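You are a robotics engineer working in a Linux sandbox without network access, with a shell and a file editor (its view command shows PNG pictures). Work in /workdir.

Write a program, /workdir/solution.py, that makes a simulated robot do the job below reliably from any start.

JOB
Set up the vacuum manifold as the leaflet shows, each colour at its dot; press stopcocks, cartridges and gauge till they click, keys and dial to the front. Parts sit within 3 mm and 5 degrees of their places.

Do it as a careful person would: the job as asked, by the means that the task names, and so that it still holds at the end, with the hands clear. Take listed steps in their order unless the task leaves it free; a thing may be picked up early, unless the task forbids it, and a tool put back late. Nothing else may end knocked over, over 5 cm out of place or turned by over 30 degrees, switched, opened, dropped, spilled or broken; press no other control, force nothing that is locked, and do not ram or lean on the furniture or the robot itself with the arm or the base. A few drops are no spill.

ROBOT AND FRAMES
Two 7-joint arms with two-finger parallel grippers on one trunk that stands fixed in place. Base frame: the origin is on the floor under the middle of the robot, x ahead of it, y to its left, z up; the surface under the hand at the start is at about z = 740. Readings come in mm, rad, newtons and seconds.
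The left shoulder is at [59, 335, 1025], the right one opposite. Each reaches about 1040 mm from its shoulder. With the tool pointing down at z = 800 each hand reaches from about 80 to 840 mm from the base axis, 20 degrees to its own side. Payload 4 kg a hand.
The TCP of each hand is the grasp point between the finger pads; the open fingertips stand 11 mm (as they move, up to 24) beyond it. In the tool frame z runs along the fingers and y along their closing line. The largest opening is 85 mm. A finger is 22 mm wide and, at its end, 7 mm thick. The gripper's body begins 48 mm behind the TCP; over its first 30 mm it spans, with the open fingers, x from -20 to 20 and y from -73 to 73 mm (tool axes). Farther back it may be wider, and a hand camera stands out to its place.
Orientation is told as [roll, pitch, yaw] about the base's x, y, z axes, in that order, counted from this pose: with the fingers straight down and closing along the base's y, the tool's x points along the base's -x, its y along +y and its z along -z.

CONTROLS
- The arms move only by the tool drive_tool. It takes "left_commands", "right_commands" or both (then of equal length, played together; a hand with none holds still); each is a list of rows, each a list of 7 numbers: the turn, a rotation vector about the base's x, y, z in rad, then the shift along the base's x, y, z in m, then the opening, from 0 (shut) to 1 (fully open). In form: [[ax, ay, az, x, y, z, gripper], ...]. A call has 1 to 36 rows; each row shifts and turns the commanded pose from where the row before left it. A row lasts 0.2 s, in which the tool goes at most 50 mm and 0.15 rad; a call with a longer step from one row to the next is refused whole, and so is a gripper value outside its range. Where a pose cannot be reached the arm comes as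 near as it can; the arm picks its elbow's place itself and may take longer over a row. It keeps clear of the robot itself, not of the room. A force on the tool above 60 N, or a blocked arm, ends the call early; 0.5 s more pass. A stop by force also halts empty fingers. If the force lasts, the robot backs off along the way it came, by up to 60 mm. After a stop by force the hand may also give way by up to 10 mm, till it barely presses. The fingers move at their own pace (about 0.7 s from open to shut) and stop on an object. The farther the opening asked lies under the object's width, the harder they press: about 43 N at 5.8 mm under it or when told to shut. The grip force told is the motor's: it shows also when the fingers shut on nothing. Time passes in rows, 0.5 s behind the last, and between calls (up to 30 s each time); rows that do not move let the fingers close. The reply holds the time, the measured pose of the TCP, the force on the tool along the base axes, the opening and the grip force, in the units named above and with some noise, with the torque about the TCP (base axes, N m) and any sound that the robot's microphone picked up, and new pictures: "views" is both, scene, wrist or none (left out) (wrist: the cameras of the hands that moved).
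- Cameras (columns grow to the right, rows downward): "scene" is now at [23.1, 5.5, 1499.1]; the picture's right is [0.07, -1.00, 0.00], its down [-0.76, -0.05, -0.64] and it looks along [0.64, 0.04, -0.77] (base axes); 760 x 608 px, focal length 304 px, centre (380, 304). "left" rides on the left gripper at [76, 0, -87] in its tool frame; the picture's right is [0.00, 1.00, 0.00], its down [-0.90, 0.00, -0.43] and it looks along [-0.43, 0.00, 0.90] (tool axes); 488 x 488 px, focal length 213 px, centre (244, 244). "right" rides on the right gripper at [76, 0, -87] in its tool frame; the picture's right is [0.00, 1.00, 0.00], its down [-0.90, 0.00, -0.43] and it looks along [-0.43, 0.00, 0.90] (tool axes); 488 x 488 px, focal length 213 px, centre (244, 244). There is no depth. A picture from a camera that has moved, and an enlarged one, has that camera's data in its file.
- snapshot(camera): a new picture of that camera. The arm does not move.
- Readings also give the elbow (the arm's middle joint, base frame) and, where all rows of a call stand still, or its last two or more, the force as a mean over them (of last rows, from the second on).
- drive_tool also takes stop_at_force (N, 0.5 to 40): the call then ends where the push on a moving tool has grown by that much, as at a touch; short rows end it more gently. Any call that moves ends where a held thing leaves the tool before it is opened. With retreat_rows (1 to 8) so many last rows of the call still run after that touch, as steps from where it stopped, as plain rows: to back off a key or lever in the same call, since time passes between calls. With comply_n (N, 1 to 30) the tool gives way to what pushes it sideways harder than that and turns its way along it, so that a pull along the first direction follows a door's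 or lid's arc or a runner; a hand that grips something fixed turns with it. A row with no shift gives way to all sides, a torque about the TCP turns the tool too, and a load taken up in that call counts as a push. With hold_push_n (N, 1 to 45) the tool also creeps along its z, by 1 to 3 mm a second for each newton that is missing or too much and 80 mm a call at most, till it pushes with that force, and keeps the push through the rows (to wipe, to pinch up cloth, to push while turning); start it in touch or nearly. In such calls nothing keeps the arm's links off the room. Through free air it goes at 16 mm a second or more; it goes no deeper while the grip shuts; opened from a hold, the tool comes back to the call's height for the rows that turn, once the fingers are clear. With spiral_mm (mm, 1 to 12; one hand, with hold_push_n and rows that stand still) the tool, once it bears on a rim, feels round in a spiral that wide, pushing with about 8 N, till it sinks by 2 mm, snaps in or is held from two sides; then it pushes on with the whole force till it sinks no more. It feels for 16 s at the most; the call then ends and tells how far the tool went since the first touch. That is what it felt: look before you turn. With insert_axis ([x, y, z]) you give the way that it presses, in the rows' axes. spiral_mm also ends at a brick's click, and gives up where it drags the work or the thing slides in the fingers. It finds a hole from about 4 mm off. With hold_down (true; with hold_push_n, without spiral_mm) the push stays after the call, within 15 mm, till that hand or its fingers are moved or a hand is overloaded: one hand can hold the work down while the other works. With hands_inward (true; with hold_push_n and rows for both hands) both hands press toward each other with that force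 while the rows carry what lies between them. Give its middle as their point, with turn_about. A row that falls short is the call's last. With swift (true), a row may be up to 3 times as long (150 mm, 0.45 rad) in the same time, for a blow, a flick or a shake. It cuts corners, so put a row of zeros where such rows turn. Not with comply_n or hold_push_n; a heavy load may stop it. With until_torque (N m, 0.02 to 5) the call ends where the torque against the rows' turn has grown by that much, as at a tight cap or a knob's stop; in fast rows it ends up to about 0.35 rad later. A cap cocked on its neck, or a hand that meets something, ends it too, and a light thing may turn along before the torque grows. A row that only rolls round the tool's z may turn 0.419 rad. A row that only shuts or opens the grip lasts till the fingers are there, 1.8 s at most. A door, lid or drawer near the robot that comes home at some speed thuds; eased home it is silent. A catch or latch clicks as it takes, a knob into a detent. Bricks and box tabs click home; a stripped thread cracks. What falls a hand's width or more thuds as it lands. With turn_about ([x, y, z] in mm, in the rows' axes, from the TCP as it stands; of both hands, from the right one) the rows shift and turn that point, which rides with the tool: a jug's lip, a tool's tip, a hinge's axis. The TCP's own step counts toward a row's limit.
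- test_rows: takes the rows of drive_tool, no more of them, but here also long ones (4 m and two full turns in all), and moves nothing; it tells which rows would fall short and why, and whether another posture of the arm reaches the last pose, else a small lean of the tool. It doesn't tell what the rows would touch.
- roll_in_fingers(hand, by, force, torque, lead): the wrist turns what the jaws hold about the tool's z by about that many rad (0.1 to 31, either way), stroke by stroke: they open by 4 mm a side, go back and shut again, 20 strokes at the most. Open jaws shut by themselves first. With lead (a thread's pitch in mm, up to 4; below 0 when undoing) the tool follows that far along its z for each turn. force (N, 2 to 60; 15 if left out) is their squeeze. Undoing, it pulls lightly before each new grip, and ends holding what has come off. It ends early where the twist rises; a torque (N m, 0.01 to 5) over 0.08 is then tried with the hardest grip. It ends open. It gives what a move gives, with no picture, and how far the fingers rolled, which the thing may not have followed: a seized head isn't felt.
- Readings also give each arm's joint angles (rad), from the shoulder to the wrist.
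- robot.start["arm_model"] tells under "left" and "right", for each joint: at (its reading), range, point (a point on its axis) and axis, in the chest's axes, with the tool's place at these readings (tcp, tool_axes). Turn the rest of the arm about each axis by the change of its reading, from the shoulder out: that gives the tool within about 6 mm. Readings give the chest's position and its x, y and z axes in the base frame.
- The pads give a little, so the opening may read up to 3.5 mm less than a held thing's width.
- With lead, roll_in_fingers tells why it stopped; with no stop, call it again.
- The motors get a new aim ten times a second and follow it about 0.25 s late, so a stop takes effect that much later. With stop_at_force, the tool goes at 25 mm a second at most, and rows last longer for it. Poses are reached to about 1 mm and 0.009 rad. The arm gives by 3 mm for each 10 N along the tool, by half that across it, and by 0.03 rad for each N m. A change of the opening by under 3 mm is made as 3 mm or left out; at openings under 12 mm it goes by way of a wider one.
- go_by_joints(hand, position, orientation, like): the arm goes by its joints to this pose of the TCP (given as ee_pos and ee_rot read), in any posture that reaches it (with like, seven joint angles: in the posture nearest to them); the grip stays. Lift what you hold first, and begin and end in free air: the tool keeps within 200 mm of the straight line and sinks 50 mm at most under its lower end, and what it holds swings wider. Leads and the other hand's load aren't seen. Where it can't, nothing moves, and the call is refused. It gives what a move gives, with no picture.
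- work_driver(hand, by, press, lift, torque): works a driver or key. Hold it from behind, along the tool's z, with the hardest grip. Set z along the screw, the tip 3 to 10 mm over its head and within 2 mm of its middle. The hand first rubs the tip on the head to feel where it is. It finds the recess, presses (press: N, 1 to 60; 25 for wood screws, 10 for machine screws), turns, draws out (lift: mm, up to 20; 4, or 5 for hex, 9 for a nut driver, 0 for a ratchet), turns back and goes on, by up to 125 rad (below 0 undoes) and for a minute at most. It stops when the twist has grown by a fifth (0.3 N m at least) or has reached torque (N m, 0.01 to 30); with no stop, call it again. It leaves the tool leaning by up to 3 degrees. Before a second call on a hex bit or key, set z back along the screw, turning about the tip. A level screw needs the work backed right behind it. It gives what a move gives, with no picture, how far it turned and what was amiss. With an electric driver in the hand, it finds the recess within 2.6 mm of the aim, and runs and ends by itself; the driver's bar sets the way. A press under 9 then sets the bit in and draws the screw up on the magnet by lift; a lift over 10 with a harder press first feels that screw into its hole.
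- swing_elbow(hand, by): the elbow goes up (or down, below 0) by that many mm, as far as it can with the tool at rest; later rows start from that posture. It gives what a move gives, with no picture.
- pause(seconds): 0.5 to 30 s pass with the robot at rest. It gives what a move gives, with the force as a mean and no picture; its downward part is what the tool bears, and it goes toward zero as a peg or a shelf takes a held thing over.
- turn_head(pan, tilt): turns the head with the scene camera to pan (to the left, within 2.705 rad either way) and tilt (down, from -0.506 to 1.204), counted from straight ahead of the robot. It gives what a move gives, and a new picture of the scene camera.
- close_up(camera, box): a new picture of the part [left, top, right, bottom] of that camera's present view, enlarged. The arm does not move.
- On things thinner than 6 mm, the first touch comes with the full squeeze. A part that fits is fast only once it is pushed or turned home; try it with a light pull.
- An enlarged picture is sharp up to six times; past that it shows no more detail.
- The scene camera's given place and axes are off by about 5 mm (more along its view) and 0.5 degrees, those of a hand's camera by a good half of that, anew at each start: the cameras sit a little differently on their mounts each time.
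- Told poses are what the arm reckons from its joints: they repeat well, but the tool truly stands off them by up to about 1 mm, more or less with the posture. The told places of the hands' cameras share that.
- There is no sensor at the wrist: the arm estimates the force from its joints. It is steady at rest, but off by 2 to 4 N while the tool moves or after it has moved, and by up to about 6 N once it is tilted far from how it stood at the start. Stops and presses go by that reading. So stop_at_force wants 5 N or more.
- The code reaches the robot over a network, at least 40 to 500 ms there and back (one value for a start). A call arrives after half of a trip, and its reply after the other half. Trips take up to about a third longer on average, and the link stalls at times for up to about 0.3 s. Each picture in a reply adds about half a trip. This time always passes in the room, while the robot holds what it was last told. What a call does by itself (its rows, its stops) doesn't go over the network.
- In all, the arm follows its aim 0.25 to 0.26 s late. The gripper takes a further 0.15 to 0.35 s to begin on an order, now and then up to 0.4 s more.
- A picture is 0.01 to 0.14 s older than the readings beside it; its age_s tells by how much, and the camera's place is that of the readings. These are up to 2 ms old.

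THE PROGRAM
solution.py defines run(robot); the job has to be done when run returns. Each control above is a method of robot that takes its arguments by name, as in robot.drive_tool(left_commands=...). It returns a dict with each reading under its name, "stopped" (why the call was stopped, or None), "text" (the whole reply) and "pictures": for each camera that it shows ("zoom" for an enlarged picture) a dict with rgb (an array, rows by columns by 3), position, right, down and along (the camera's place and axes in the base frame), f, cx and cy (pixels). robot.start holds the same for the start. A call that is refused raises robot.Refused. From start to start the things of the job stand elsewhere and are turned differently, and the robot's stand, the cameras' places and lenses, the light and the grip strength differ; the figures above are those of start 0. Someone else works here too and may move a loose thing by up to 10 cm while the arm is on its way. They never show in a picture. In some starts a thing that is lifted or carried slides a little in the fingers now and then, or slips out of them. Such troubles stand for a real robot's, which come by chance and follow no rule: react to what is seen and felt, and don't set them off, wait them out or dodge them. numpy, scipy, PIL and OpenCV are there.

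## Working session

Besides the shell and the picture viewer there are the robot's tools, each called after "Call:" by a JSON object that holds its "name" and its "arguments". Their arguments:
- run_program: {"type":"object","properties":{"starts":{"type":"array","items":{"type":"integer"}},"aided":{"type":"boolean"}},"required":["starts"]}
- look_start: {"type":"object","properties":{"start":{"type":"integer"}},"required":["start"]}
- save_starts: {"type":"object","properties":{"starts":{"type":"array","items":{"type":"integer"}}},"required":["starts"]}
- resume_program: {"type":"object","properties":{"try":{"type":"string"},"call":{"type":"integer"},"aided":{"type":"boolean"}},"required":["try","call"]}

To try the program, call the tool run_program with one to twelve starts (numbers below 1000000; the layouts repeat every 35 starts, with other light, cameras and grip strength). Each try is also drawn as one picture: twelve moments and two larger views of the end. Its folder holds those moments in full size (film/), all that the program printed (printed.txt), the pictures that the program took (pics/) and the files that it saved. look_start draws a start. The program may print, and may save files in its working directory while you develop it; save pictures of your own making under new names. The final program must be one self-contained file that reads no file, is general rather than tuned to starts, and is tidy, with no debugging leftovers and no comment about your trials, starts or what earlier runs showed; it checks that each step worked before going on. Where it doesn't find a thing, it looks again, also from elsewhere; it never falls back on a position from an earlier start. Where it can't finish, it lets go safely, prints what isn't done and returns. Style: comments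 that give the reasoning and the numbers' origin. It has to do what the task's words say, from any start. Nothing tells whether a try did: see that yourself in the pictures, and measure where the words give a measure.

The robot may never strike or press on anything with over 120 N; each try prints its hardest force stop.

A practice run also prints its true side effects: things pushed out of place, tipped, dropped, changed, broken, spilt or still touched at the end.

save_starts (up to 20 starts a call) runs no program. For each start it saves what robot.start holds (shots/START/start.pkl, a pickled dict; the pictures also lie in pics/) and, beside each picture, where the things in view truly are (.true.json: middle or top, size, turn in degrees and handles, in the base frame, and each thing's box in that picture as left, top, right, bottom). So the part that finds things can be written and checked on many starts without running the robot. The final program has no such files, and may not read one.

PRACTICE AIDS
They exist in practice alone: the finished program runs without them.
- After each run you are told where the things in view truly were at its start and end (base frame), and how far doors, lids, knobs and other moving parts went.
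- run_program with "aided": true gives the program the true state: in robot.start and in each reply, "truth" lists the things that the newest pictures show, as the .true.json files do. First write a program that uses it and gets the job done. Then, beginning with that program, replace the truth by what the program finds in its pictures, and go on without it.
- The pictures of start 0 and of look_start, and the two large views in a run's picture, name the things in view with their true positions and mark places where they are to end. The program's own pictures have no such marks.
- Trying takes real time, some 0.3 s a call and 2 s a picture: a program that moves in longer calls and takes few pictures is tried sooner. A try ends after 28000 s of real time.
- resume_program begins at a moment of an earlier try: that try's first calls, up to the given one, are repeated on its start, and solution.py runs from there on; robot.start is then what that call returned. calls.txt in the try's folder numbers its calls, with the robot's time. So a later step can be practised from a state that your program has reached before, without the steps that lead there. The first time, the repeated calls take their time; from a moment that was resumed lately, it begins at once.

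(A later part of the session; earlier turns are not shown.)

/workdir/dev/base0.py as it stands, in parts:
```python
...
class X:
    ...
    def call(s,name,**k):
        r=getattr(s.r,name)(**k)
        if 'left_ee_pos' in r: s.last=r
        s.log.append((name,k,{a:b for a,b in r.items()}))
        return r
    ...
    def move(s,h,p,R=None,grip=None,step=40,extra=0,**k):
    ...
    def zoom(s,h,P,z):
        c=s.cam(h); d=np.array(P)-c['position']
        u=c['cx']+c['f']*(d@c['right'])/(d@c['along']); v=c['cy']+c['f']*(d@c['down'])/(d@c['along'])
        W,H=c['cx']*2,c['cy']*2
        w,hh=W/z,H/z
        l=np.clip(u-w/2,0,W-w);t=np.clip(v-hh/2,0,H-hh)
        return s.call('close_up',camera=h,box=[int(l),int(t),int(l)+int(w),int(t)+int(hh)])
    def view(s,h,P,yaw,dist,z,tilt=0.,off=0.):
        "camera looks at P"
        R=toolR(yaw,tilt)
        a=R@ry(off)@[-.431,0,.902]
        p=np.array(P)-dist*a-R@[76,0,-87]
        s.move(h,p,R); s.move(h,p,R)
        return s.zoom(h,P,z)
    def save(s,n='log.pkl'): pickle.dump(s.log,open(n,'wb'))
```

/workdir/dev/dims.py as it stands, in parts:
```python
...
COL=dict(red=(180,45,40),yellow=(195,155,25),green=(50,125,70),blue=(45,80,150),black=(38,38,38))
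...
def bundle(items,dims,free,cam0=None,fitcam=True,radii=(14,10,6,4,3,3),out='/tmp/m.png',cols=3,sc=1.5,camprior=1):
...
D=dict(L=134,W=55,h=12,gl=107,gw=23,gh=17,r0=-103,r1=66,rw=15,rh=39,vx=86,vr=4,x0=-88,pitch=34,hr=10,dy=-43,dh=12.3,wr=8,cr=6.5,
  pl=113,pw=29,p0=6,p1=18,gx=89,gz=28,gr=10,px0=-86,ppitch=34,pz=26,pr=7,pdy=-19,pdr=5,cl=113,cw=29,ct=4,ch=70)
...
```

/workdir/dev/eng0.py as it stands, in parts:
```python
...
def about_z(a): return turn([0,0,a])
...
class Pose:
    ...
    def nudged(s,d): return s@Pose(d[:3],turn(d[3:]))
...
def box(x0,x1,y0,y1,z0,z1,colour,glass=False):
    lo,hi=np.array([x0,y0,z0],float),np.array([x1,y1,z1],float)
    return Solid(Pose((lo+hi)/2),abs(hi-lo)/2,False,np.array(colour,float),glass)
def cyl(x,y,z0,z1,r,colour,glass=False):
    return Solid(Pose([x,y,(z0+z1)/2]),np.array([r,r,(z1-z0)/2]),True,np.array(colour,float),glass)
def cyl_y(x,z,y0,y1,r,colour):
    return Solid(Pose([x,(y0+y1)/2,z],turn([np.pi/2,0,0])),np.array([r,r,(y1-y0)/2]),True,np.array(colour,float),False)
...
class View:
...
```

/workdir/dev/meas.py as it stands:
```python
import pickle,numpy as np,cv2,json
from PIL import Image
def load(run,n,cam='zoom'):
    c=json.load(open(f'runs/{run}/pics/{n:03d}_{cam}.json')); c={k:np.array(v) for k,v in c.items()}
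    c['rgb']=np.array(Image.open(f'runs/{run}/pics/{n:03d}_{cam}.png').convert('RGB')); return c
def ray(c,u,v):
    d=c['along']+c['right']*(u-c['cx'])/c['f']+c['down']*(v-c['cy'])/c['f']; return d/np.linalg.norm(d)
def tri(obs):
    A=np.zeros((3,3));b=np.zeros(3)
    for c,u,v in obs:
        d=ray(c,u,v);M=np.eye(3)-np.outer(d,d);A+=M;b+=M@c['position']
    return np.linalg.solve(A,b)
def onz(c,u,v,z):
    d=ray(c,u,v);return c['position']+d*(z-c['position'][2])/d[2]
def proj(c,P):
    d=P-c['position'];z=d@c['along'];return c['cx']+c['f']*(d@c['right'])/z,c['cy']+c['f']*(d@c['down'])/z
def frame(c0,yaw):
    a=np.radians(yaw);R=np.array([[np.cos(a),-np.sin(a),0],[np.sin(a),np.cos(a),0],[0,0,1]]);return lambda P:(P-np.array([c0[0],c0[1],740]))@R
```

View /tmp/m.png

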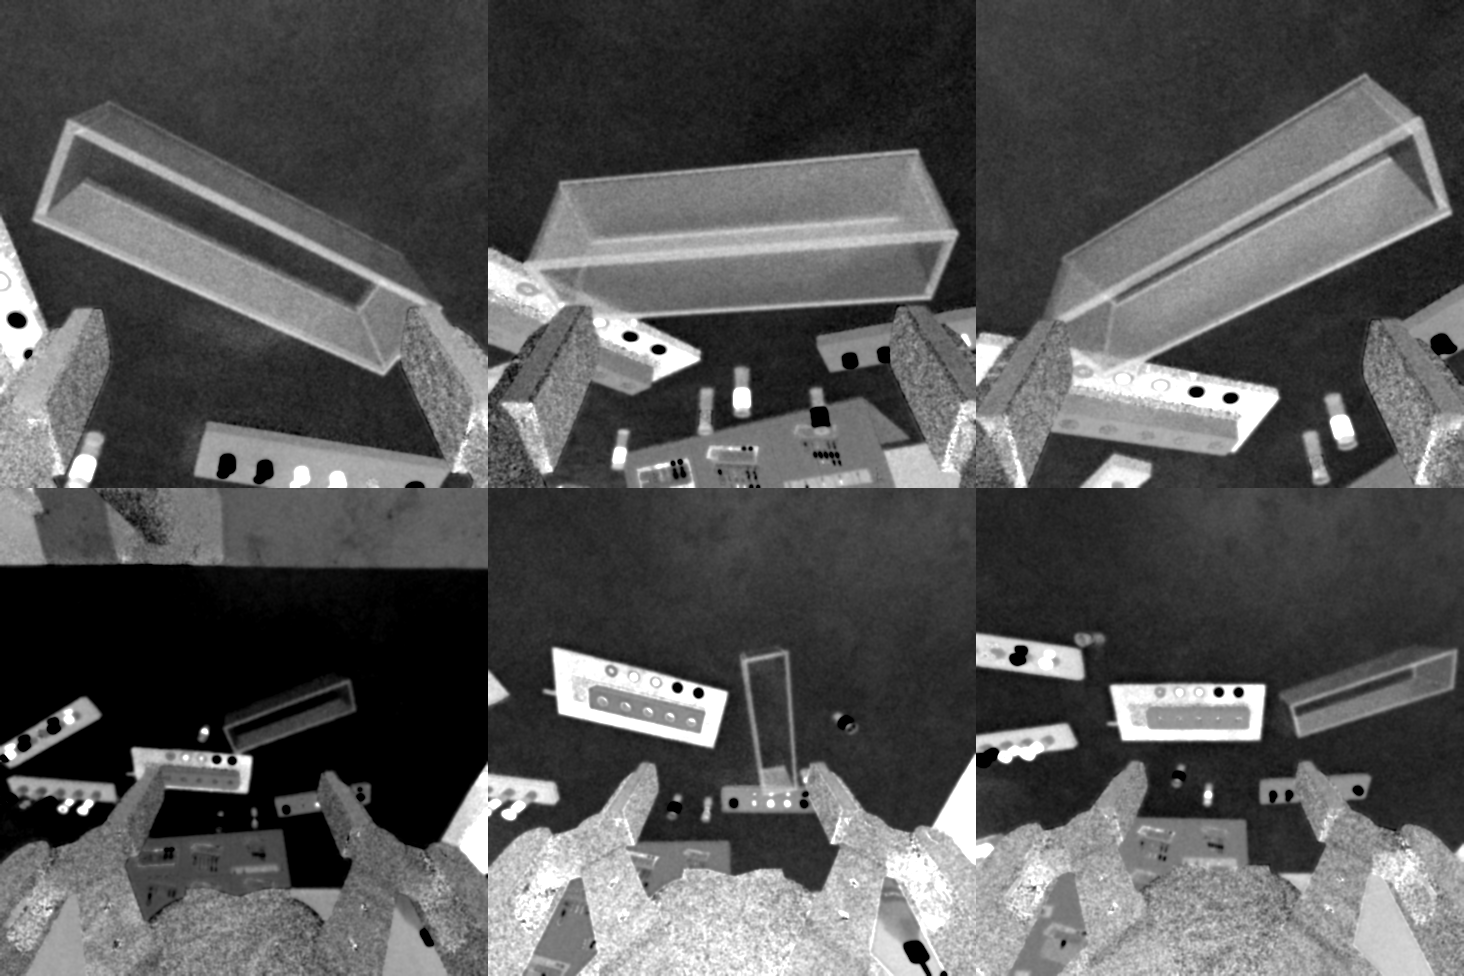

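```bash
cd /workdir; cat dev/base0.py > solution.py; cat >> solution.py <<'EOF'
def run(robot):
    x=X(robot)
    def rows(h,rs,**k):
        r=x.call('drive_tool',**{h+'_commands':rs},views='none',**k)
        print(len(rs),np.round(np.sum(rs,0)[:6]*[1,1,1,1e3,1e3,1e3],3),'->',r[h+'_ee_pos'],r[h+'_ee_rot'],r[h+'_contact_force'],r[h+'_joint angles'],r['clock']);return r
    try:
        x.move('left',[450,450,1050])
        x.move('right',[560,-100,900])
        Z=[0,0,0,0,0,0,1]
        for i in range(3): rows('right',[Z])
        rows('right',[Z]*6)
        for ax in (3,4,5):
            for s in (.3,.3,.3,.3,.3,-.3,-.3,-.3,-.3,-.3):
                r=list(Z);r[ax]=s/1000; rows('right',[r])
        for s in (1,1,1,1,-1,-1,-1,-1):
            rows('right',[[.003*s,0,0,0,0,0,1]])
        for i in range(3):
            rows('right',[[0,0,0,0,0,-.01,1]]*3)
            rows('right',[[0,0,0,0,0,.01,1]]*3)
        for i in range(12): rows('right',[[0,0,0,0,0,-.002,1]])
        print(x.last['text'])
        t=robot.test_rows(right_commands=[[0,0,0,.2,0,0,1],[0,0,0,.2,0,0,1],[0,0,2,-.3,0,0,1]]); print(t)
        t=robot.test_rows(right_commands=[[0,0,0,.1,0,0,1]]); print(t)
        t=robot.test_rows(right_commands=[[0,0,2,0,0,0,1]]); print(t)
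        B=[551,89,770]
        x.move('right',[520,-100,950])
        for yaw,tilt,d in ((0,0,230),(.6,-.3,230),(0,-.4,230),(-.8,0,230),(-1.6,0,230),(-2.4,0,230),(-3.1,0,230),(-1.6,0,300),(0,0,300)):
            r=x.view('right',B,yaw,d,1.6,tilt)
    finally:
        x.save()
EOF
```

```text
(no output)
```

Call:
{"name": "run_program", "arguments": {"starts": [0]}}

```text
start 0: the program ran to its end; ended at 84 s after 93 calls; force stops 0; side effects: none; picture: runs/004_start0/film.png
truly, at the start (base frame, mm): manifold base middle [551.0, 89.0, 759.0], turned -172.0 degrees; red catch vial middle [768.0, -178.0, 766.0], turned -8.0 degrees; yellow catch vial middle [843.0, 216.0, 766.0], turned -2.0 degrees; green catch vial middle [815.0, -82.0, 766.0], turned -72.0 degrees; blue catch vial middle [746.0, 172.0, 766.0], turned -84.0 degrees; black catch vial middle [768.0, 107.0, 766.0], turned 121.0 degrees; glass chamber middle [534.0, 310.0, 775.0], turned -118.0 degrees; manifold top plate middle [776.0, 379.0, 754.0], turned 77.0 degrees; red luer stopcock middle [602.0, -95.0, 765.0], turned -95.0 degrees; red silica cartridge middle [697.0, -345.0, 780.0], turned -94.0 degrees; yellow luer stopcock middle [595.0, -179.0, 765.0], turned -95.0 degrees; yellow silica cartridge middle [702.0, -261.0, 780.0], turned -94.0 degrees; green luer stopcock middle [606.0, -54.0, 765.0], turned -95.0 degrees; green silica cartridge middle [705.0, -219.0, 780.0], turned -94.0 degrees; blue luer stopcock middle [592.0, -221.0, 765.0], turned -95.0 degrees; blue silica cartridge middle [707.0, -177.0, 780.0], turned -94.0 degrees
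truly, at the end (base frame, mm): manifold base middle [551.0, 89.0, 759.0], turned -172.0 degrees; red catch vial middle [768.0, -178.0, 766.0], turned -8.0 degrees; yellow catch vial middle [843.0, 216.0, 766.0], turned -2.0 degrees; green catch vial middle [815.0, -82.0, 766.0], turned -72.0 degrees; blue catch vial middle [746.0, 172.0, 766.0], turned -84.0 degrees; black catch vial middle [768.0, 107.0, 766.0], turned 121.0 degrees; glass chamber middle [534.0, 310.0, 775.0], turned -118.0 degrees; manifold top plate middle [776.0, 379.0, 754.0], turned 77.0 degrees; red luer stopcock middle [602.0, -95.0, 765.0], turned -95.0 degrees; red silica cartridge middle [697.0, -345.0, 780.0], turned -94.0 degrees; yellow luer stopcock middle [595.0, -179.0, 765.0], turned -95.0 degrees; yellow silica cartridge middle [702.0, -261.0, 780.0], turned -94.0 degrees; green luer stopcock middle [606.0, -54.0, 765.0], turned -95.0 degrees; green silica cartridge middle [705.0, -219.0, 780.0], turned -94.0 degrees; blue luer stopcock middle [592.0, -221.0, 765.0], turned -95.0 degrees; blue silica cartridge middle [707.0, -177.0, 780.0], turned -94.0 degrees
-0.4, 2.2] w 85.1 0.1 q [0.236, 0.824, -0.89, 1.566, 0.941, 0.88, 2.307] None t 62.2
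right to [482.8  89.  871.9] at [483.0, 89.0, 872.7] [-0.002, -0.401, -0.007] F [-0.1, 0.0, 2.0] w 85.1 0.1 q [0.597, 0.784, -0.606, 1.517, 0.981, 0.965, 1.524] None t 63.9
right to [482.8  89.  871.9] at [482.8, 88.8, 871.5] [-0.002, -0.401, 0.005] F [-0.3, 0.1, 2.5] w 85.1 0.0 q [0.593, 0.784, -0.609, 1.524, 0.986, 0.958, 1.529] None t 64.7
right to [534.9 105.6 890.5] at [534.9, 105.6, 891.2] [-0.002, 0.002, -0.796] F [-1.1, 0.0, 1.3] w 85.1 0.0 q [0.527, 1.012, -0.623, 0.852, 0.524, 1.401, 1.356] None t 66.8
right to [534.9 105.6 890.5] at [533.8, 105.3, 890.0] [0.004, -0.004, -0.805] F [-1.4, 0.0, 1.7] w 85.1 0.0 q [0.527, 1.005, -0.618, 0.871, 0.525, 1.386, 1.34] None t 67.6
right to [551.7 112.1 890.5] at [552.3, 112.0, 890.0] [0.0, 0.002, -1.601] F [-2.1, -1.4, 0.7] w 85.1 0.1 q [0.588, 1.033, -0.459, 0.747, 0.393, 1.422, 0.646] None t 69.6
right to [551.7 112.1 890.5] at [551.1, 111.8, 891.4] [0.001, 0.004, -1.597] F [-2.8, -0.5, 0.5] w 85.1 0.1 q [0.586, 1.028, -0.459, 0.752, 0.393, 1.421, 0.646] None t 70.5
right to [568.1 104.6 890.5] at [568.8, 105.2, 889.2] [-0.002, -0.002, -2.401] F [-2.8, 1.1, 1.5] w 85.1 0.1 q [0.604, 1.047, -0.349, 0.686, 0.302, 1.443, -0.084] None t 72.4
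right to [568.1 104.6 890.5] at [568.0, 104.8, 890.6] [-0.002, 0.0, -2.399] F [-1.5, 1.2, 0.5] w 85.1 0.1 q [0.604, 1.044, -0.349, 0.691, 0.302, 1.442, -0.084] None t 73.2
right to [574.1  90.  890.5] at [573.2, 89.8, 890.7] [0.002, -0.005, -3.096] F [-1.0, -0.1, 1.5] w 85.1 0.0 q [0.614, 1.016, -0.22, 0.723, 0.187, 1.422, -0.716] None t 75.1
right to [574.1  90.  890.5] at [574.8, 90.1, 890.2] [0.002, 0.004, -3.098] F [-0.6, -0.5, 2.3] w 85.1 0.0 q [0.616, 1.012, -0.218, 0.735, 0.19, 1.407, -0.721] None t 75.9
right to [552.6 142.3 953.6] at [552.6, 141.5, 954.9] [-0.002, 0.002, -1.604] F [-0.7, -0.8, 1.6] w 85.1 0.0 q [0.696, 1.098, -0.41, 0.363, 0.363, 1.707, 0.696] None t 79.0
right to [552.6 142.3 953.6] at [552.6, 142.2, 952.3] [-0.002, -0.003, -1.6] F [-1.3, -1.1, 0.2] w 85.1 0.0 q [0.702, 1.107, -0.407, 0.349, 0.367, 1.716, 0.702] None t 79.9
right to [497.7  89.  953.6] at [497.1, 88.8, 954.1] [0.004, 0.002, -0.002] F [-1.6, 0.8, 0.1] w 85.1 0.0 q [0.475, 0.885, -0.737, 0.962, 0.546, 1.461, 2.079] None t 83.2
right to [497.7  89.  953.6] at [497.5, 89.2, 953.8] [0.004, 0.002, -0.003] F [-1.1, 0.9, -0.2] w 85.1 0.0 q [0.476, 0.887, -0.735, 0.958, 0.546, 1.461, 2.079] None t 83.9
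```

```bash
cd /workdir; cut -c1-900 runs/004_start0/printed.txt
```

```text
left to [ 450  450 1050] at [450.5, 448.8, 1049.3] [0.0, 0.0, -0.002] F [-0.4, 1.9, -0.1] w 85.1 0.1 q [-1.025, 0.435, -1.084, 1.538, 0.387, 1.403, 3.058] None t 2.9
right to [ 560 -100  900] at [560.4, -100.2, 900.1] [0.0, -0.002, 0.0] F [-2.2, -0.1, 1.1] w 85.1 0.0 q [0.005, 0.855, -0.857, 1.318, 0.644, 1.25, 2.255] None t 5.2
1 [0. 0. 0. 0. 0. 0.] -> [560.4, -100.2, 900.2] [0.0, -0.002, 0.0] [-2.2, -0.1, 1.1] [0.005, 0.855, -0.857, 1.318, 0.644, 1.251, 2.257] 6.8
1 [0. 0. 0. 0. 0. 0.] -> [560.4, -100.2, 900.2] [0.0, -0.002, 0.0] [-2.3, -0.2, 1.1] [0.005, 0.855, -0.857, 1.318, 0.644, 1.251, 2.257] 7.5
1 [0. 0. 0. 0. 0. 0.] -> [560.4, -100.2, 900.2] [0.0, -0.002, 0.0] [-2.2, -0.2, 1.0] [0.005, 0.855, -0.857, 1.318, 0.644, 1.251, 2.255] 8.3
6 [0. 0. 0. 0. 0. 0.] -> [560.4, -100.2, 900.2] [0.0, -0.002, 0.0] [-2.3, -0.1, 1.0] [0.005, 0.855, -0.857, 1.318, 0.644, 1.251, 2.257] 10.1
1 [0.  0.  0.  0.3 0.  0. ] -> [560.4, -100.2, 900.2] [0.0, -0.002, 0.0] [-2.2, -0.1, 1.0] [0.005, 0.855, -0.857, 1.318, 0.644, 1.251, 2.255] 10.8
1 [0.  0.  0.  0.3 0.  0. ] -> [560.4, -100.2, 900.2] [0.0, -0.002, 0.0] [-2.2, -0.1, 1.0] [0.005, 0.855, -0.857, 1.318, 0.644, 1.251, 2.255] 11.6
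1 [0.  0.  0.  0.3 0.  0. ] -> [561.3, -100.3, 900.4] [0.0, -0.002, 0.0] [-1.8, 0.0, 1.4] [0.007, 0.857, -0.855, 1.312, 0.646, 1.253, 2.258] 12.4
1 [0.  0.  0.  0.3 0.  0. ] -> [561.3, -100.2, 900.3] [0.0, -0.002, 0.0] [-1.8, -0.1, 1.4] [0.007, 0.857, -0.855, 1.312, 0.646, 1.253, 2.257] 13.2
1 [0.  0.  0.  0.3 0.  0. ] -> [561.4, -100.2, 900.4] [0.0, -0.002, 0.0] [-1.8, -0.1, 1.4] [0.007, 0.857, -0.855, 1.312, 0.646, 1.253, 2.257] 13.9
1 [ 0.   0.   0.  -0.3  0.   0. ] -> [561.4, -100.2, 900.4] [0.0, -0.002, 0.0] [-1.8, 0.0, 1.4] [0.007, 0.857, -0.855, 1.312, 0.646, 1.253, 2.257] 14.7
1 [ 0.   0.   0.  -0.3  0.   0. ] -> [561.4, -100.2, 900.4] [0.0, -0.002, 0.0] [-1.7, -0.1, 1.4] [0.007, 0.857, -0.855, 1.312, 0.646, 1.253, 2.257] 15.5
1 [ 0.   0.   0.  -0.3  0.   0. ] -> [560.7, -100.0, 900.1] [0.0, -0.002, 0.0] [-1.6, 0.1, 1.1] [0.005, 0.855, -0.857, 1.316, 0.646, 1.25, 2.257] 16.2
1 [ 0.   0.   0.  -0.3  0.   0. ] -> [560.8, -100.1, 899.8] [0.0, -0.002, 0.0] [-1.8, 0.1, 0.9] [0.007, 0.855, -0.855, 1.316, 0.646, 1.251, 2.257] 17.0
1 [ 0.   0.   0.  -0.3  0.   0. ] -> [559.8, -100.2, 899.6] [0.0, -0.002, 0.0] [-1.6, 0.8, 1.2] [0.005, 0.853, -0.857, 1.319, 0.644, 1.248, 2.255] 17.8
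1 [0.  0.  0.  0.  0.3 0. ] -> [559.8, -100.3, 899.7] [0.0, -0.002, 0.0] [-1.6, 0.7, 1.2] [0.005, 0.853, -0.857, 1.319, 0.644, 1.25, 2.255] 18.6
1 [0.  0.  0.  0.  0.3 0. ] -> [559.7, -99.2, 899.7] [0.0, -0.002, 0.0] [-1.3, 0.7, 1.2] [0.009, 0.855, -0.855, 1.318, 0.644, 1.25, 2.253] 19.3
1 [0.  0.  0.  0.  0.3 0. ] -> [559.7, -99.2, 899.5] [0.0, -0.002, 0.0] [-1.3, 0.7, 1.2] [0.007, 0.855, -0.855, 1.318, 0.644, 1.25, 2.253] 20.1
1 [0.  0.  0.  0.  0.3 0. ] -> [559.7, -99.2, 899.6] [0.0, -0.002, 0.0] [-1.4, 0.7, 1.2] [0.007, 0.855, -0.855, 1.318, 0.644, 1.25, 2.253] 20.9
1 [0.  0.  0.  0.  0.3 0. ] -> [559.5, -98.0, 899.9] [0.0, -0.002, 0.0] [-1.5, 0.6, 1.1] [0.01, 0.855, -0.855, 1.316, 0.644, 1.25, 2.251] 21.7
1 [ 0.   0.   0.   0.  -0.3  0. ] -> [559.5, -98.0, 899.7] [0.0, -0.002, 0.0] [-1.5, 0.6, 1.2] [0.01, 0.855, -0.855, 1.316, 0.644, 1.25, 2.251] 22.4
1 [ 0.   0.   0.   0.  -0.3  0. ] -> [559.7, -99.1, 899.7] [0.0, -0.002, 0.0] [-1.8, 1.1, 1.2] [0.007, 0.855, -0.855, 1.318, 0.644, 1.25, 2.253] 23.2
1 [ 0.   0.   0.   0.  -0.3  0. ] -> [559.7, -99.0, 899.8] [0.0, -0.002, 0.0] [-1.9, 1.1, 1.2] [0.007, 0.855, -0.855, 1.318, 0.644, 1.25, 2.253] 24.0
1 [ 0.   0.   0.   0.  -0.3  0. ] -> [559.7, -99.0, 899.7] [0.0, -0.002, 0.0] [-1.8, 1.0, 1.1] [0.007, 0.855, -0.855, 1.318, 0.644, 1.25, 2.253] 24.7
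1 [ 0.   0.   0.   0.  -0.3  0. ] -> [559.7, -100.3, 899.6] [0.0, -0.002, 0.0] [-2.0, 1.1, 1.1] [0.005, 0.853, -0.857, 1.319, 0.644, 1.248, 2.255] 25.5
1 [0.  0.  0.  0.  0.  0.3] -> [559.7, -100.2, 899.8] [0.0, -0.002, 0.0] [-2.0, 1.2, 1.1] [0.005, 0.853, -0.857, 1.319, 0.644, 1.248, 2.255] 26.3
1 [0.  0.  0.  0.  0.  0.3] -> [560.0, -100.3, 900.9] [0.0, -0.002, 0.0] [-2.0, 1.4, 0.8] [0.005, 0.853, -0.857, 1.318, 0.644, 1.251, 2.255] 27.1
1 [0.  0.  0.  0.  0.  0.3] -> [560.0, -100.3, 900.9] [0.0, -0.002, 0.0] [-2.0, 1.4, 0.9] [0.005, 0.853, -0.857, 1.318, 0.644, 1.251, 2.255] 27.8
1 [0.  0.  0.  0.  0.  0.3] -> [560.0, -100.3, 900.8] [0.0, -0.002, 0.0] [-2.0, 1.3, 0.9] [0.005, 0.853, -0.857, 1.318, 0.644, 1.251, 2.255] 28.6
1 [0.  0.  0.  0.  0.  0.3] -> [560.0, -100.4, 900.9] [0.0, -0.002, 0.0] [-2.0, 1.4, 0.9] [0.005, 0.853, -0.857, 1.318, 0.644, 1.251, 2.255] 29.4
1 [ 0.   0.   0.   0.   0.  -0.3] -> [560.0, -100.3, 900.9] [0.0, -0.002, 0.0] [-2.0, 1.3, 0.9] [0.005, 0.853, -0.857, 1.318, 0.644, 1.251, 2.255] 30.1
1 [ 0.   0.   0.   0.   0.  -0.3] -> [560.0, -100.4, 900.9] [0.0, -0.002, 0.0] [-2.0, 1.4, 0.9] [0.005, 0.853, -0.857, 1.318, 0.644, 1.251, 2.255] 30.9
1 [ 0.   0.   0.   0.   0.  -0.3] -> [560.0, -100.4, 900.9] [0.0, -0.002, 0.0] [-2.0, 1.3, 0.9] [0.005, 0.853, -0.857, 1.318, 0.644, 1.251, 2.255] 31.8
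1 [ 0.   0.   0.   0.   0.  -0.3] -> [560.0, -100.3, 900.9] [0.0, -0.002, 0.0] [-2.0, 1.3, 0.9] [0.005, 0.853, -0.857, 1.318, 0.644, 1.251, 2.255] 32.5
1 [ 0.   0.   0.   0.   0.  -0.3] -> [559.8, -100.3, 899.7] [0.0, -0.002, 0.0] [-1.7, 1.3, 0.8] [0.005, 0.853, -0.855, 1.319, 0.644, 1.248, 2.255] 33.3
1 [0.003 0.    0.    0.    0.    0.   ] -> [559.8, -100.3, 899.7] [0.0, -0.002, 0.0] [-1.6, 1.3, 0.8] [0.005, 0.853, -0.855, 1.319, 0.644, 1.25, 2.255] 34.1
1 [0.003 0.    0.    0.    0.    0.   ] -> [559.7, -100.4, 899.8] [0.009, 0.0, 0.0] [-2.0, 0.8, 0.5] [-0.002, 0.853, -0.86, 1.323, 0.641, 1.243, 2.258] 34.9
1 [0.003 0.    0.    0.    0.    0.   ] -> [559.8, -100.3, 899.8] [0.009, -0.002, 0.0] [-2.0, 0.8, 0.5] [-0.002, 0.853, -0.86, 1.323, 0.641, 1.243, 2.258] 35.6
1 [0.003 0.    0.    0.    0.    0.   ] -> [559.8, -100.3, 899.8] [0.009, 0.0, 0.0] [-2.0, 0.8, 0.5] [-0.002, 0.853, -0.86, 1.323, 0.641, 1.243, 2.258] 36.4
1 [-0.003  0.     0.     0.     0.     0.   ] -> [559.8, -100.3, 899.8] [0.009, 0.0, 0.0] [-2.0, 0.8, 0.5] [-0.002, 0.853, -0.86, 1.323, 0.641, 1.243, 2.258] 37.2
1 [-0.003  0.     0.     0.     0.     0.   ] -> [559.8, -100.3, 899.8] [0.009, 0.0, 0.0] [-2.0, 0.8, 0.5] [-0.002, 0.853, -0.86, 1.323, 0.641, 1.243, 2.258] 38.0
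1 [-0.003  0.     0.     0.     0.     0.   ] -> [559.9, -100.2, 899.8] [0.0, -0.002, 0.0] [-1.6, 0.3, 0.3] [0.005, 0.853, -0.855, 1.319, 0.644, 1.248, 2.255] 38.7
1 [-0.003  0.     0.     0.     0.     0.   ] -> [559.8, -100.2, 899.8] [0.0, -0.002, 0.0] [-1.6, 0.3, 0.2] [0.005, 0.853, -0.855, 1.319, 0.644, 1.248, 2.255] 39.5
3 [  0.   0.   0.   0.   0. -30.] -> [560.0, -100.1, 869.7] [0.0, -0.002, 0.0] [-1.3, -1.0, 1.6] [0.01, 0.888, -0.834, 1.358, 0.67, 1.183, 2.234] 40.7
3 [ 0.  0.  0.  0.  0. 30.] -> [560.2, -100.1, 900.1] [0.0, -0.002, 0.0] [0.8, -2.1, 2.0] [0.007, 0.853, -0.852, 1.318, 0.642, 1.248, 2.257] 41.9
3 [  0.   0.   0.   0.   0. -30.] -> [560.0, -99.9, 870.3] [0.0, -0.002, 0.0] [-0.3, 0.4, 1.6] [0.012, 0.887, -0.831, 1.356, 0.667, 1.185, 2.236] 43.0
3 [ 0.  0.  0.  0.  0. 30.] -> [559.7, -100.3, 900.2] [0.002, -0.002, 0.0] [-0.1, 0.0, 0.7] [0.009, 0.852, -0.85, 1.319, 0.639, 1.246, 2.258] 44.3
3 [  0.   0.   0.   0.   0. -30.] -> [560.4, -100.0, 869.9] [0.0, -0.002, 0.0] [-0.4, -1.0, -0.1] [0.014, 0.887, -0.827, 1.356, 0.665, 1.183, 2.238] 45.5
3 [ 0.  0.  0.  0.  0. 30.] -> [560.0, -100.1, 899.8] [0.0, -0.002, 0.0] [-0.8, -0.4, 0.8] [0.01, 0.852, -0.846, 1.318, 0.637, 1.246, 2.26] 46.7
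1 [ 0.  0.  0.  0.  0. -2.] -> [560.2, -99.8, 898.1] [0.0, -0.002, 0.0] [-0.7, -0.3, 0.8] [0.01, 0.853, -0.845, 1.319, 0.639, 1.243, 2.258] 47.5
1 [ 0.  0.  0.  0.  0. -2.] -> [560.2, -99.8, 895.7] [0.0, -0.002, 0.0] [-0.5, 0.2, 0.5] [0.01, 0.855, -0.843, 1.323, 0.641, 1.237, 2.257] 48.2
1 [ 0.  0.  0.  0.  0. -2.] -> [560.3, -99.8, 893.9] [0.0, -0.002, 0.0] [-0.9, 0.0, 0.1] [0.01, 0.859, -0.841, 1.326, 0.642, 1.232, 2.255] 49.0
1 [ 0.  0.  0.  0.  0. -2.] -> [560.3, -99.8, 892.1] [0.0, -0.002, 0.0] [-0.2, -0.2, 0.5] [0.012, 0.86, -0.841, 1.328, 0.644, 1.229, 2.255] 49.8
1 [ 0.  0.  0.  0.  0. -2.] -> [560.3, -99.6, 890.0] [0.0, -0.002, 0.0] [-0.6, -0.9, 0.8] [0.012, 0.862, -0.84, 1.332, 0.646, 1.223, 2.253] 50.6
1 [ 0.  0.  0.  0.  0. -2.] -> [560.0, -99.7, 888.4] [0.0, -0.002, 0.0] [-0.9, -1.4, 0.6] [0.012, 0.864, -0.838, 1.333, 0.646, 1.222, 2.251] 51.3
1 [ 0.  0.  0.  0.  0. -2.] -> [560.0, -99.7, 886.1] [0.0, -0.002, 0.0] [-1.3, -1.0, 0.5] [0.012, 0.866, -0.836, 1.337, 0.648, 1.216, 2.25] 52.1
1 [ 0.  0.  0.  0.  0. -2.] -> [559.7, -100.0, 884.0] [0.0, -0.002, 0.0] [-0.9, -0.9, 0.7] [0.012, 0.869, -0.834, 1.34, 0.649, 1.211, 2.248] 53.0
1 [ 0.  0.  0.  0.  0. -2.] -> [559.8, -99.8, 881.9] [0.0, -0.002, 0.0] [-0.6, -0.8, 0.5] [0.012, 0.871, -0.833, 1.344, 0.651, 1.206, 2.246] 53.7
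1 [ 0.  0.  0.  0.  0. -2.] -> [559.9, -99.8, 879.6] [0.0, -0.002, 0.0] [-0.3, -0.9, 0.6] [0.012, 0.873, -0.833, 1.346, 0.653, 1.201, 2.244] 54.5
1 [ 0.  0.  0.  0.  0. -2.] -> [559.7, -99.7, 877.8] [0.0, -0.002, 0.0] [-0.3, -0.7, 0.1] [0.014, 0.874, -0.831, 1.349, 0.654, 1.197, 2.244] 55.3
1 [ 0.  0.  0.  0.  0. -2.] -> [559.8, -99.5, 875.8] [0.0, -0.002, 0.0] [-0.6, -0.5, 0.2] [0.014, 0.878, -0.829, 1.351, 0.656, 1.192, 2.243] 56.0
clock: 56.0
left_ee_pos: [450.5, 448.7, 1049.4]
left_ee_rot: [0.0, 0.0, -0.002]
left_contact_force: [0.1, 1.5, -0.3]
left_ft_torque: [-0.15, -0.14, 0.14]
left_grip_width: 85.1
left_grip_force: 0.0
left_joint angles: [-1.025, 0.435, -1.084, 1.538, 0.386, 1.403, 3.058]
left_elbow: [141.9, 482.0, 1408.9]
right_ee_pos: [559.8, -99.5, 875.8]
right_ee_rot: [0.0, -0.002, 0.0]
right_contact_force: [-0.6, -0.5, 0.2]
right_ft_torque: [0.03, -0.1, -0.12]
right_grip_width: 85.1
right_grip_force: 0.0
right_joint angles: [0.014, 0.878, -0.829, 1.351, 0.656, 1.192, 2.243]
right_elbow: [381.0, -333.0, 1297.1]
right joints allow a turn about the tool's z of: [6.283, -1.047]
chest position: [0.0, -0.1, 1024.8]
chest axes: [[1.0, 0.0, 0.0], [0.0, 1.0, 0.0], [0.0, 0.0, 1.0]]
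head pan, tilt: [0.07, 0.873]
{'stopped': None, 'text': 'right hand would fall short: row 1, 2, 3 (row 1: joint 4 at its end (1 is at the shoulder); short by 19.0 mm and 0.0 rad; another posture of the arm reaches the last pose)', 'right hand would fall short': 'row 1, 2, 3 (row 1: joint 4 at its end (1 is at the shoulder); short by 19.0 mm and 0.0 rad; another posture of the arm reaches the last pose)', 'pictures': {}}
{'stopped': None, 'text': 'every row is in reach', 'every row is in reach': '', 'pictures': {}}
{'stopped': None, 'text': 'right hand would fall short: row 1 (row 1: joint 6, 7 at its end (1 is at the shoulder); short by 1.0 mm and 0.803 rad; another posture of the arm reaches the last pose)', 'right hand would fall short': 'row 1 (row 1: joint 6, 7 at its end (1 is at the shoulder); short by 1.0 mm and 0.803 rad; another posture of the arm reaches the last pose)', 'pictures': {}}
right to [ 520 -100  950] at [520.3, -101.3, 950.6] [0.002, -0.003, -0.002] F [-0.5, -0.6, 0.0] w 85.1 0.1 q [-0.019, 0.726, -0.894, 1.388, 0.571, 1.292, 2.238] None t 57.4
right to [527.9  89.  890.5] at [527.6, 90.2, 890.1] [-0.003, 0.0, -0.002] F [-1.1, 0.0, 2.7] w 85.1 0.0 q [0.447, 1.014, -0.785, 0.944, 0.658, 1.396, 2.07] None t 59.0
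right to [527.9  89.  890.5] at [528.3, 88.9, 890.1] [0.0, -0.002, 0.0] F [-1.6, 0.7, 1.4] w 85.1 0.1 q [0.44, 1.011, -0.789, 0.953, 0.658, 1.389, 2.072] None t 59.8
right to [503.4  56.4 878.2] at [502.9, 55.8, 878.8] [0.002, -0.299, 0.602] F [-1.8, -0.9, 2.6] w 85.1 0.1 q [0.23, 0.819, -0.892, 1.573, 0.942, 0.876, 2.307] None t 61.5
right to [503.4  56.4 878.2] at [503.8, 56.8, 877.3] [0.002, -0.295, 0.6] F [-1.9, -0.4, 2.2] w 85.1 0.1 q [0.236, 0.824, -0.89, 1.566, 0.941, 0.88, 2.307] None t 62.2
right to [482.8  89.  871.9] at [483.0, 89.0, 872.7] [-0.002, -0.401, -0.007] F [-0.1, 0.0, 2.0] w 85.1 0.1 q [0.597, 0.784, -0.606, 1.517, 0.981, 0.965, 1.524] None t 63.9
right to [482.8  89.  871.9] at [482.8, 88.8, 871.5] [-0.002, -0.401, 0.005] F [-0.3, 0.1, 2.5] w 85.1 0.0 q [0.593, 0.784, -0.609, 1.524, 0.986, 0.958, 1.529] None t 64.7
right to [534.9 105.6 890.5] at [534.9, 105.6, 891.2] [-0.002, 0.002, -0.796] F [-1.1, 0.0, 1.3] w 85.1 0.0 q [0.527, 1.012, -0.623, 0.852, 0.524, 1.401, 1.356] None t 66.8
right to [534.9 105.6 890.5] at [533.8, 105.3, 890.0] [0.004, -0.004, -0.805] F [-1.4, 0.0, 1.7] w 85.1 0.0 q [0.527, 1.005, -0.618, 0.871, 0.525, 1.386, 1.34] None t 67.6
right to [551.7 112.1 890.5] at [552.3, 112.0, 890.0] [0.0, 0.002, -1.601] F [-2.1, -1.4, 0.7] w 85.1 0.1 q [0.588, 1.033, -0.459, 0.747, 0.393, 1.422, 0.646] None t 69.6
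right to [551.7 112.1 890.5] at [551.1, 111.8, 891.4] [0.001, 0.004, -1.597] F [-2.8, -0.5, 0.5] w 85.1 0.1 q [0.586, 1.028, -0.459, 0.752, 0.393, 1.421, 0.646] None t 70.5
right to [568.1 104.6 890.5] at [568.8, 105.2, 889.2] [-0.002, -0.002, -2.401] F [-2.8, 1.1, 1.5] w 85.1 0.1 q [0.604, 1.047, -0.349, 0.686, 0.302, 1.443, -0.084] None t 72.4
right to [568.1 104.6 890.5] at [568.0, 104.8, 890.6] [-0.002, 0.0, -2.399] F [-1.5, 1.2, 0.5] w 85.1 0.1 q [0.604, 1.044, -0.349, 0.691, 0.302, 1.442, -0.084] None t 73.2
right to [574.1  90.  890.5] at [573.2, 89.8, 890.7] [0.002, -0.005, -3.096] F [-1.0, -0.1, 1.5] w 85.1 0.0 q [0.614, 1.016, -0.22, 0.723, 0.187, 1.422, -0.716] None t 75.1
right to [574.1  90.  890.5] at [574.8, 90.1, 890.2] [0.002, 0.004, -3.098] F [-0.6, -0.5, 2.3] w 85.1 0.0 q [0.616, 1.012, -0.218, 0.735, 0.19, 1.407, -0.721] None t 75.9
right to [552.6 142.3 953.6] at [552.6, 141.5, 954.9] [-0.002, 0.002, -1.604] F [-0.7, -0.8, 1.6] w 85.1 0.0 q [0.696, 1.098, -0.41, 0.363, 0.363, 1.707, 0.696] None t 79.0
right to [552.6 142.3 953.6] at [552.6, 142.2, 952.3] [-0.002, -0.003, -1.6] F [-1.3, -1.1, 0.2] w 85.1 0.0 q [0.702, 1.107, -0.407, 0.349, 0.367, 1.716, 0.702] None t 79.9
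right to [497.7  89.  953.6] at [497.1, 88.8, 954.1] [0.004, 0.002, -0.002] F [-1.6, 0.8, 0.1] w 85.1 0.0 q [0.475, 0.885, -0.737, 0.962, 0.546, 1.461, 2.079] None t 83.2
right to [497.7  89.  953.6] at [497.5, 89.2, 953.8] [0.004, 0.002, -0.003] F [-1.1, 0.9, -0.2] w 85.1 0.0 q [0.476, 0.887, -0.735, 0.958, 0.546, 1.461, 2.079] None t 83.9
```

```bash
cd /workdir; ls runs/004_start0/pics | grep zoom.png | tr '\n' ' '; cat > dev/dims2.py <<'EOF'
import sys;sys.path.insert(0,'dev')
from dims import *
import glob
D.update({'L': 134.8, 'W': 54.9, 'h': 14, 'gl': 107.3, 'gw': 23.4, 'gh': 21, 'r0': -104.2, 'r1': 66, 'rw': 15.1, 'vx': 88, 'vr': 4, 'x0': -88.2, 'pitch': 34, 'hr': 9.1, 'dy': -42, 'dh': 14.4, 'wr': 7.94, 'cr': 6.4})
ns=[int(f.split('/')[-1][:3]) for f in sorted(glob.glob('runs/004_start0/pics/*zoom.png'))]
V=lambda r,*n:[View(load(r,i)) for i in n]
flatz=np.array([1,1,1,0,0,1])
pb=Pose([560.85,88.93,740],about_z(np.radians(-171.9)))
d,cam,ps=bundle([(V('004_start0',*ns),base,pb,flatz)],D,'L W h gl gw gh r0 r1 rw vx vr x0 pitch hr dy dh wr cr'.split(),out='/tmp/m1.png',camprior=.3)
def cock(c):
  def f(d):
    return [cyl(0,0,d['b0'],d['b1'],d['br'],(170,170,165)),cyl(0,0,d['b1'],32,d['sr'],COL[c]),cyl(0,0,32,32.05,d['ir'],np.array(COL[c])*.5),
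     cyl_y(0,d['kz'],d['k1'],-6,d['hubr'],COL[c]),box(-d['kw'],d['kw'],d['k0'],d['k1'],d['kz']-d['kh'],d['kz']+d['kh'],COL[c]),
     box(-60,60,-22,22,-8,d['rt'],GREY)]
  return f
def gauge(d):
    return [cyl(0,0,d['g0'],d['g1'],d['gr'],BRASS),cyl_y(0,d['gz'],-d['gt'],d['gt'],d['gR'],(35,38,42)),cyl_y(0,d['gz'],-d['gt']-d['df'],-d['gt']-d['df']+.1,d['dR'],(240,240,235)),box(-60,d['ge'],-22,22,-8,d['rt'],GREY)]
def cart(c):
  def f(d):
    return [cyl(0,0,d['c0'],d['c1'],d['wr'],(190,186,178)),cyl(0,0,d['c2'],d['c3'],d['cr'],COL[c]),cyl(0,0,d['c4'],62,d['fr'],COL[c]),cyl(0,0,62,62.05,d['fi'],(120,115,100)),box(-60,60,-22,22,-8,d['rt'],GREY)]
  return f
def vial(c):
  def f(d):
    return [cyl(0,0,0,d['v1'],d['vr'],GLASS,True),cyl(0,0,d['v1'],d['v2'],d['vb'],COL[c]),cyl(0,0,d['v2'],52,d['vl'],GLASS,True)]
  return f
E=dict(b0=9,b1=23,br=6.5,sr=6.5,ir=3.2,kz=16,k0=-17,k1=-11,hubr=3.3,kw=1.7,kh=7,rt=8,g0=9,g1=15,gr=8,gz=43,gt=8,gR=21,dR=19,df=.2,ge=22,
  c0=9,c1=22,wr=7,c2=36,c3=54,cr=7.5,c4=59,fr=10.3,fi=6,v1=26,v2=43,vr=8,vb=8.3,vl=8.3)
r='003_start0'
d,_,ps=bundle([(V(r,51,54,58),cock('red'),Pose([604,-95.3,748.5],about_z(np.radians(-95))).nudged(np.array([0,3.5,0,0,0,0])),flatz)],E,'b0 b1 br sr ir kz k0 k1 hubr kw kh rt'.split(),cam0=cam,fitcam=False,out='/tmp/m2.png',radii=(24,16,10,6,4,3,3))
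d,_,ps=bundle([(V(r,61,65,68),gauge,Pose([594,-263,748.5],about_z(np.radians(-95))),flatz)],E,'g1 gr gz gt gR dR df rt ge'.split(),cam0=cam,fitcam=False,out='/tmp/m3.png',radii=(30,24,16,10,6,4,3,3))
d,_,ps=bundle([(V(r,72,75,79),cart('yellow'),Pose([702,-261,748.5],about_z(np.radians(-94))),flatz)],E,'c0 c1 wr c2 c3 cr c4 fr fi rt'.split(),cam0=cam,fitcam=False,out='/tmp/m4.png',radii=(24,16,10,6,4,3,3))
d,_,ps=bundle([(V(r,89,86,82),vial('red'),Pose([768,-178,740]),np.array([1,1,0,0,0,0]))],E,'v1 v2 vr vb vl'.split(),cam0=cam,fitcam=False,out='/tmp/m5.png',radii=(16,10,6,4,3,3))
Image.fromarray(np.vstack([np.array(Image.open(f'/tmp/m{i}.png')) for i in (2,3,4,5)])).resize((1464,1952)).save('/tmp/m.png')
EOF
python3 dev/dims2.py
```

```text
080_zoom.png 083_zoom.png 087_zoom.png 090_zoom.png 094_zoom.png 097_zoom.png 101_zoom.png 104_zoom.png 108_zoom.png med abs px [0.15, 0.19, 0.25, 0.13, 0.2, 0.21, 0.15, 0.15, 0.2]
{'L': 134.73, 'W': 54.78, 'h': 14.11, 'gl': 107.67, 'gw': 23.54, 'gh': 20.67, 'r0': -104.52, 'r1': 66.05, 'rw': 15.09, 'vx': 88.11, 'vr': 3.99, 'x0': -88.47, 'pitch': 34.12, 'hr': 9.25, 'dy': -42.08, 'dh': 14.44, 'wr': 7.79, 'cr': 5.7}
cam [-0.16 -0.37  1.88] [-0.042  0.195 -0.145]
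[561.98  90.05 739.25] -171.49 [0. 0.]
med abs px [0.58, 0.14, 0.17]
{'b0': 13.04, 'b1': 23.06, 'br': 6.67, 'sr': 6.7, 'ir': 3.06, 'kz': 15.27, 'k0': -14.55, 'k1': -8.5, 'hubr': 3.66, 'kw': 1.83, 'kh': 7.55, 'rt': 5.22}
cam [-0.16 -0.37  1.88] [-0.042  0.195 -0.145]
[606.26 -95.79 749.55] -94.5 [0. 0.]
med abs px [0.44, 0.23, 0.18]
{'g1': 16.84, 'gr': 7.17, 'gz': 45.39, 'gt': 8.07, 'gR': 21.5, 'dR': 19.99, 'df': -0.68, 'rt': 7.93, 'ge': 24.46}
cam [-0.16 -0.37  1.88] [-0.042  0.195 -0.145]
[ 592.05 -265.4   747.59] -94.49 [0. 0.]
med abs px [0.4, 0.37, 0.59]
{'c0': 8.76, 'c1': 24.8, 'wr': 8.15, 'c2': 37.29, 'c3': 53.28, 'cr': 8.25, 'c4': 59.3, 'fr': 10.5, 'fi': 6.16, 'rt': 4.01}
cam [-0.16 -0.37  1.88] [-0.042  0.195 -0.145]
[ 703.35 -261.42  748.12] -90.17 [0. 0.]
med abs px [0.18, 0.55, 0.8]
{'v1': 28.15, 'v2': 46.0, 'vr': 8.25, 'vb': 9.2, 'vl': 9.17}
cam [-0.16 -0.37  1.88] [-0.042  0.195 -0.145]
[ 768.9  -178.68  740.  ] 0.0 [0. 0.]
```

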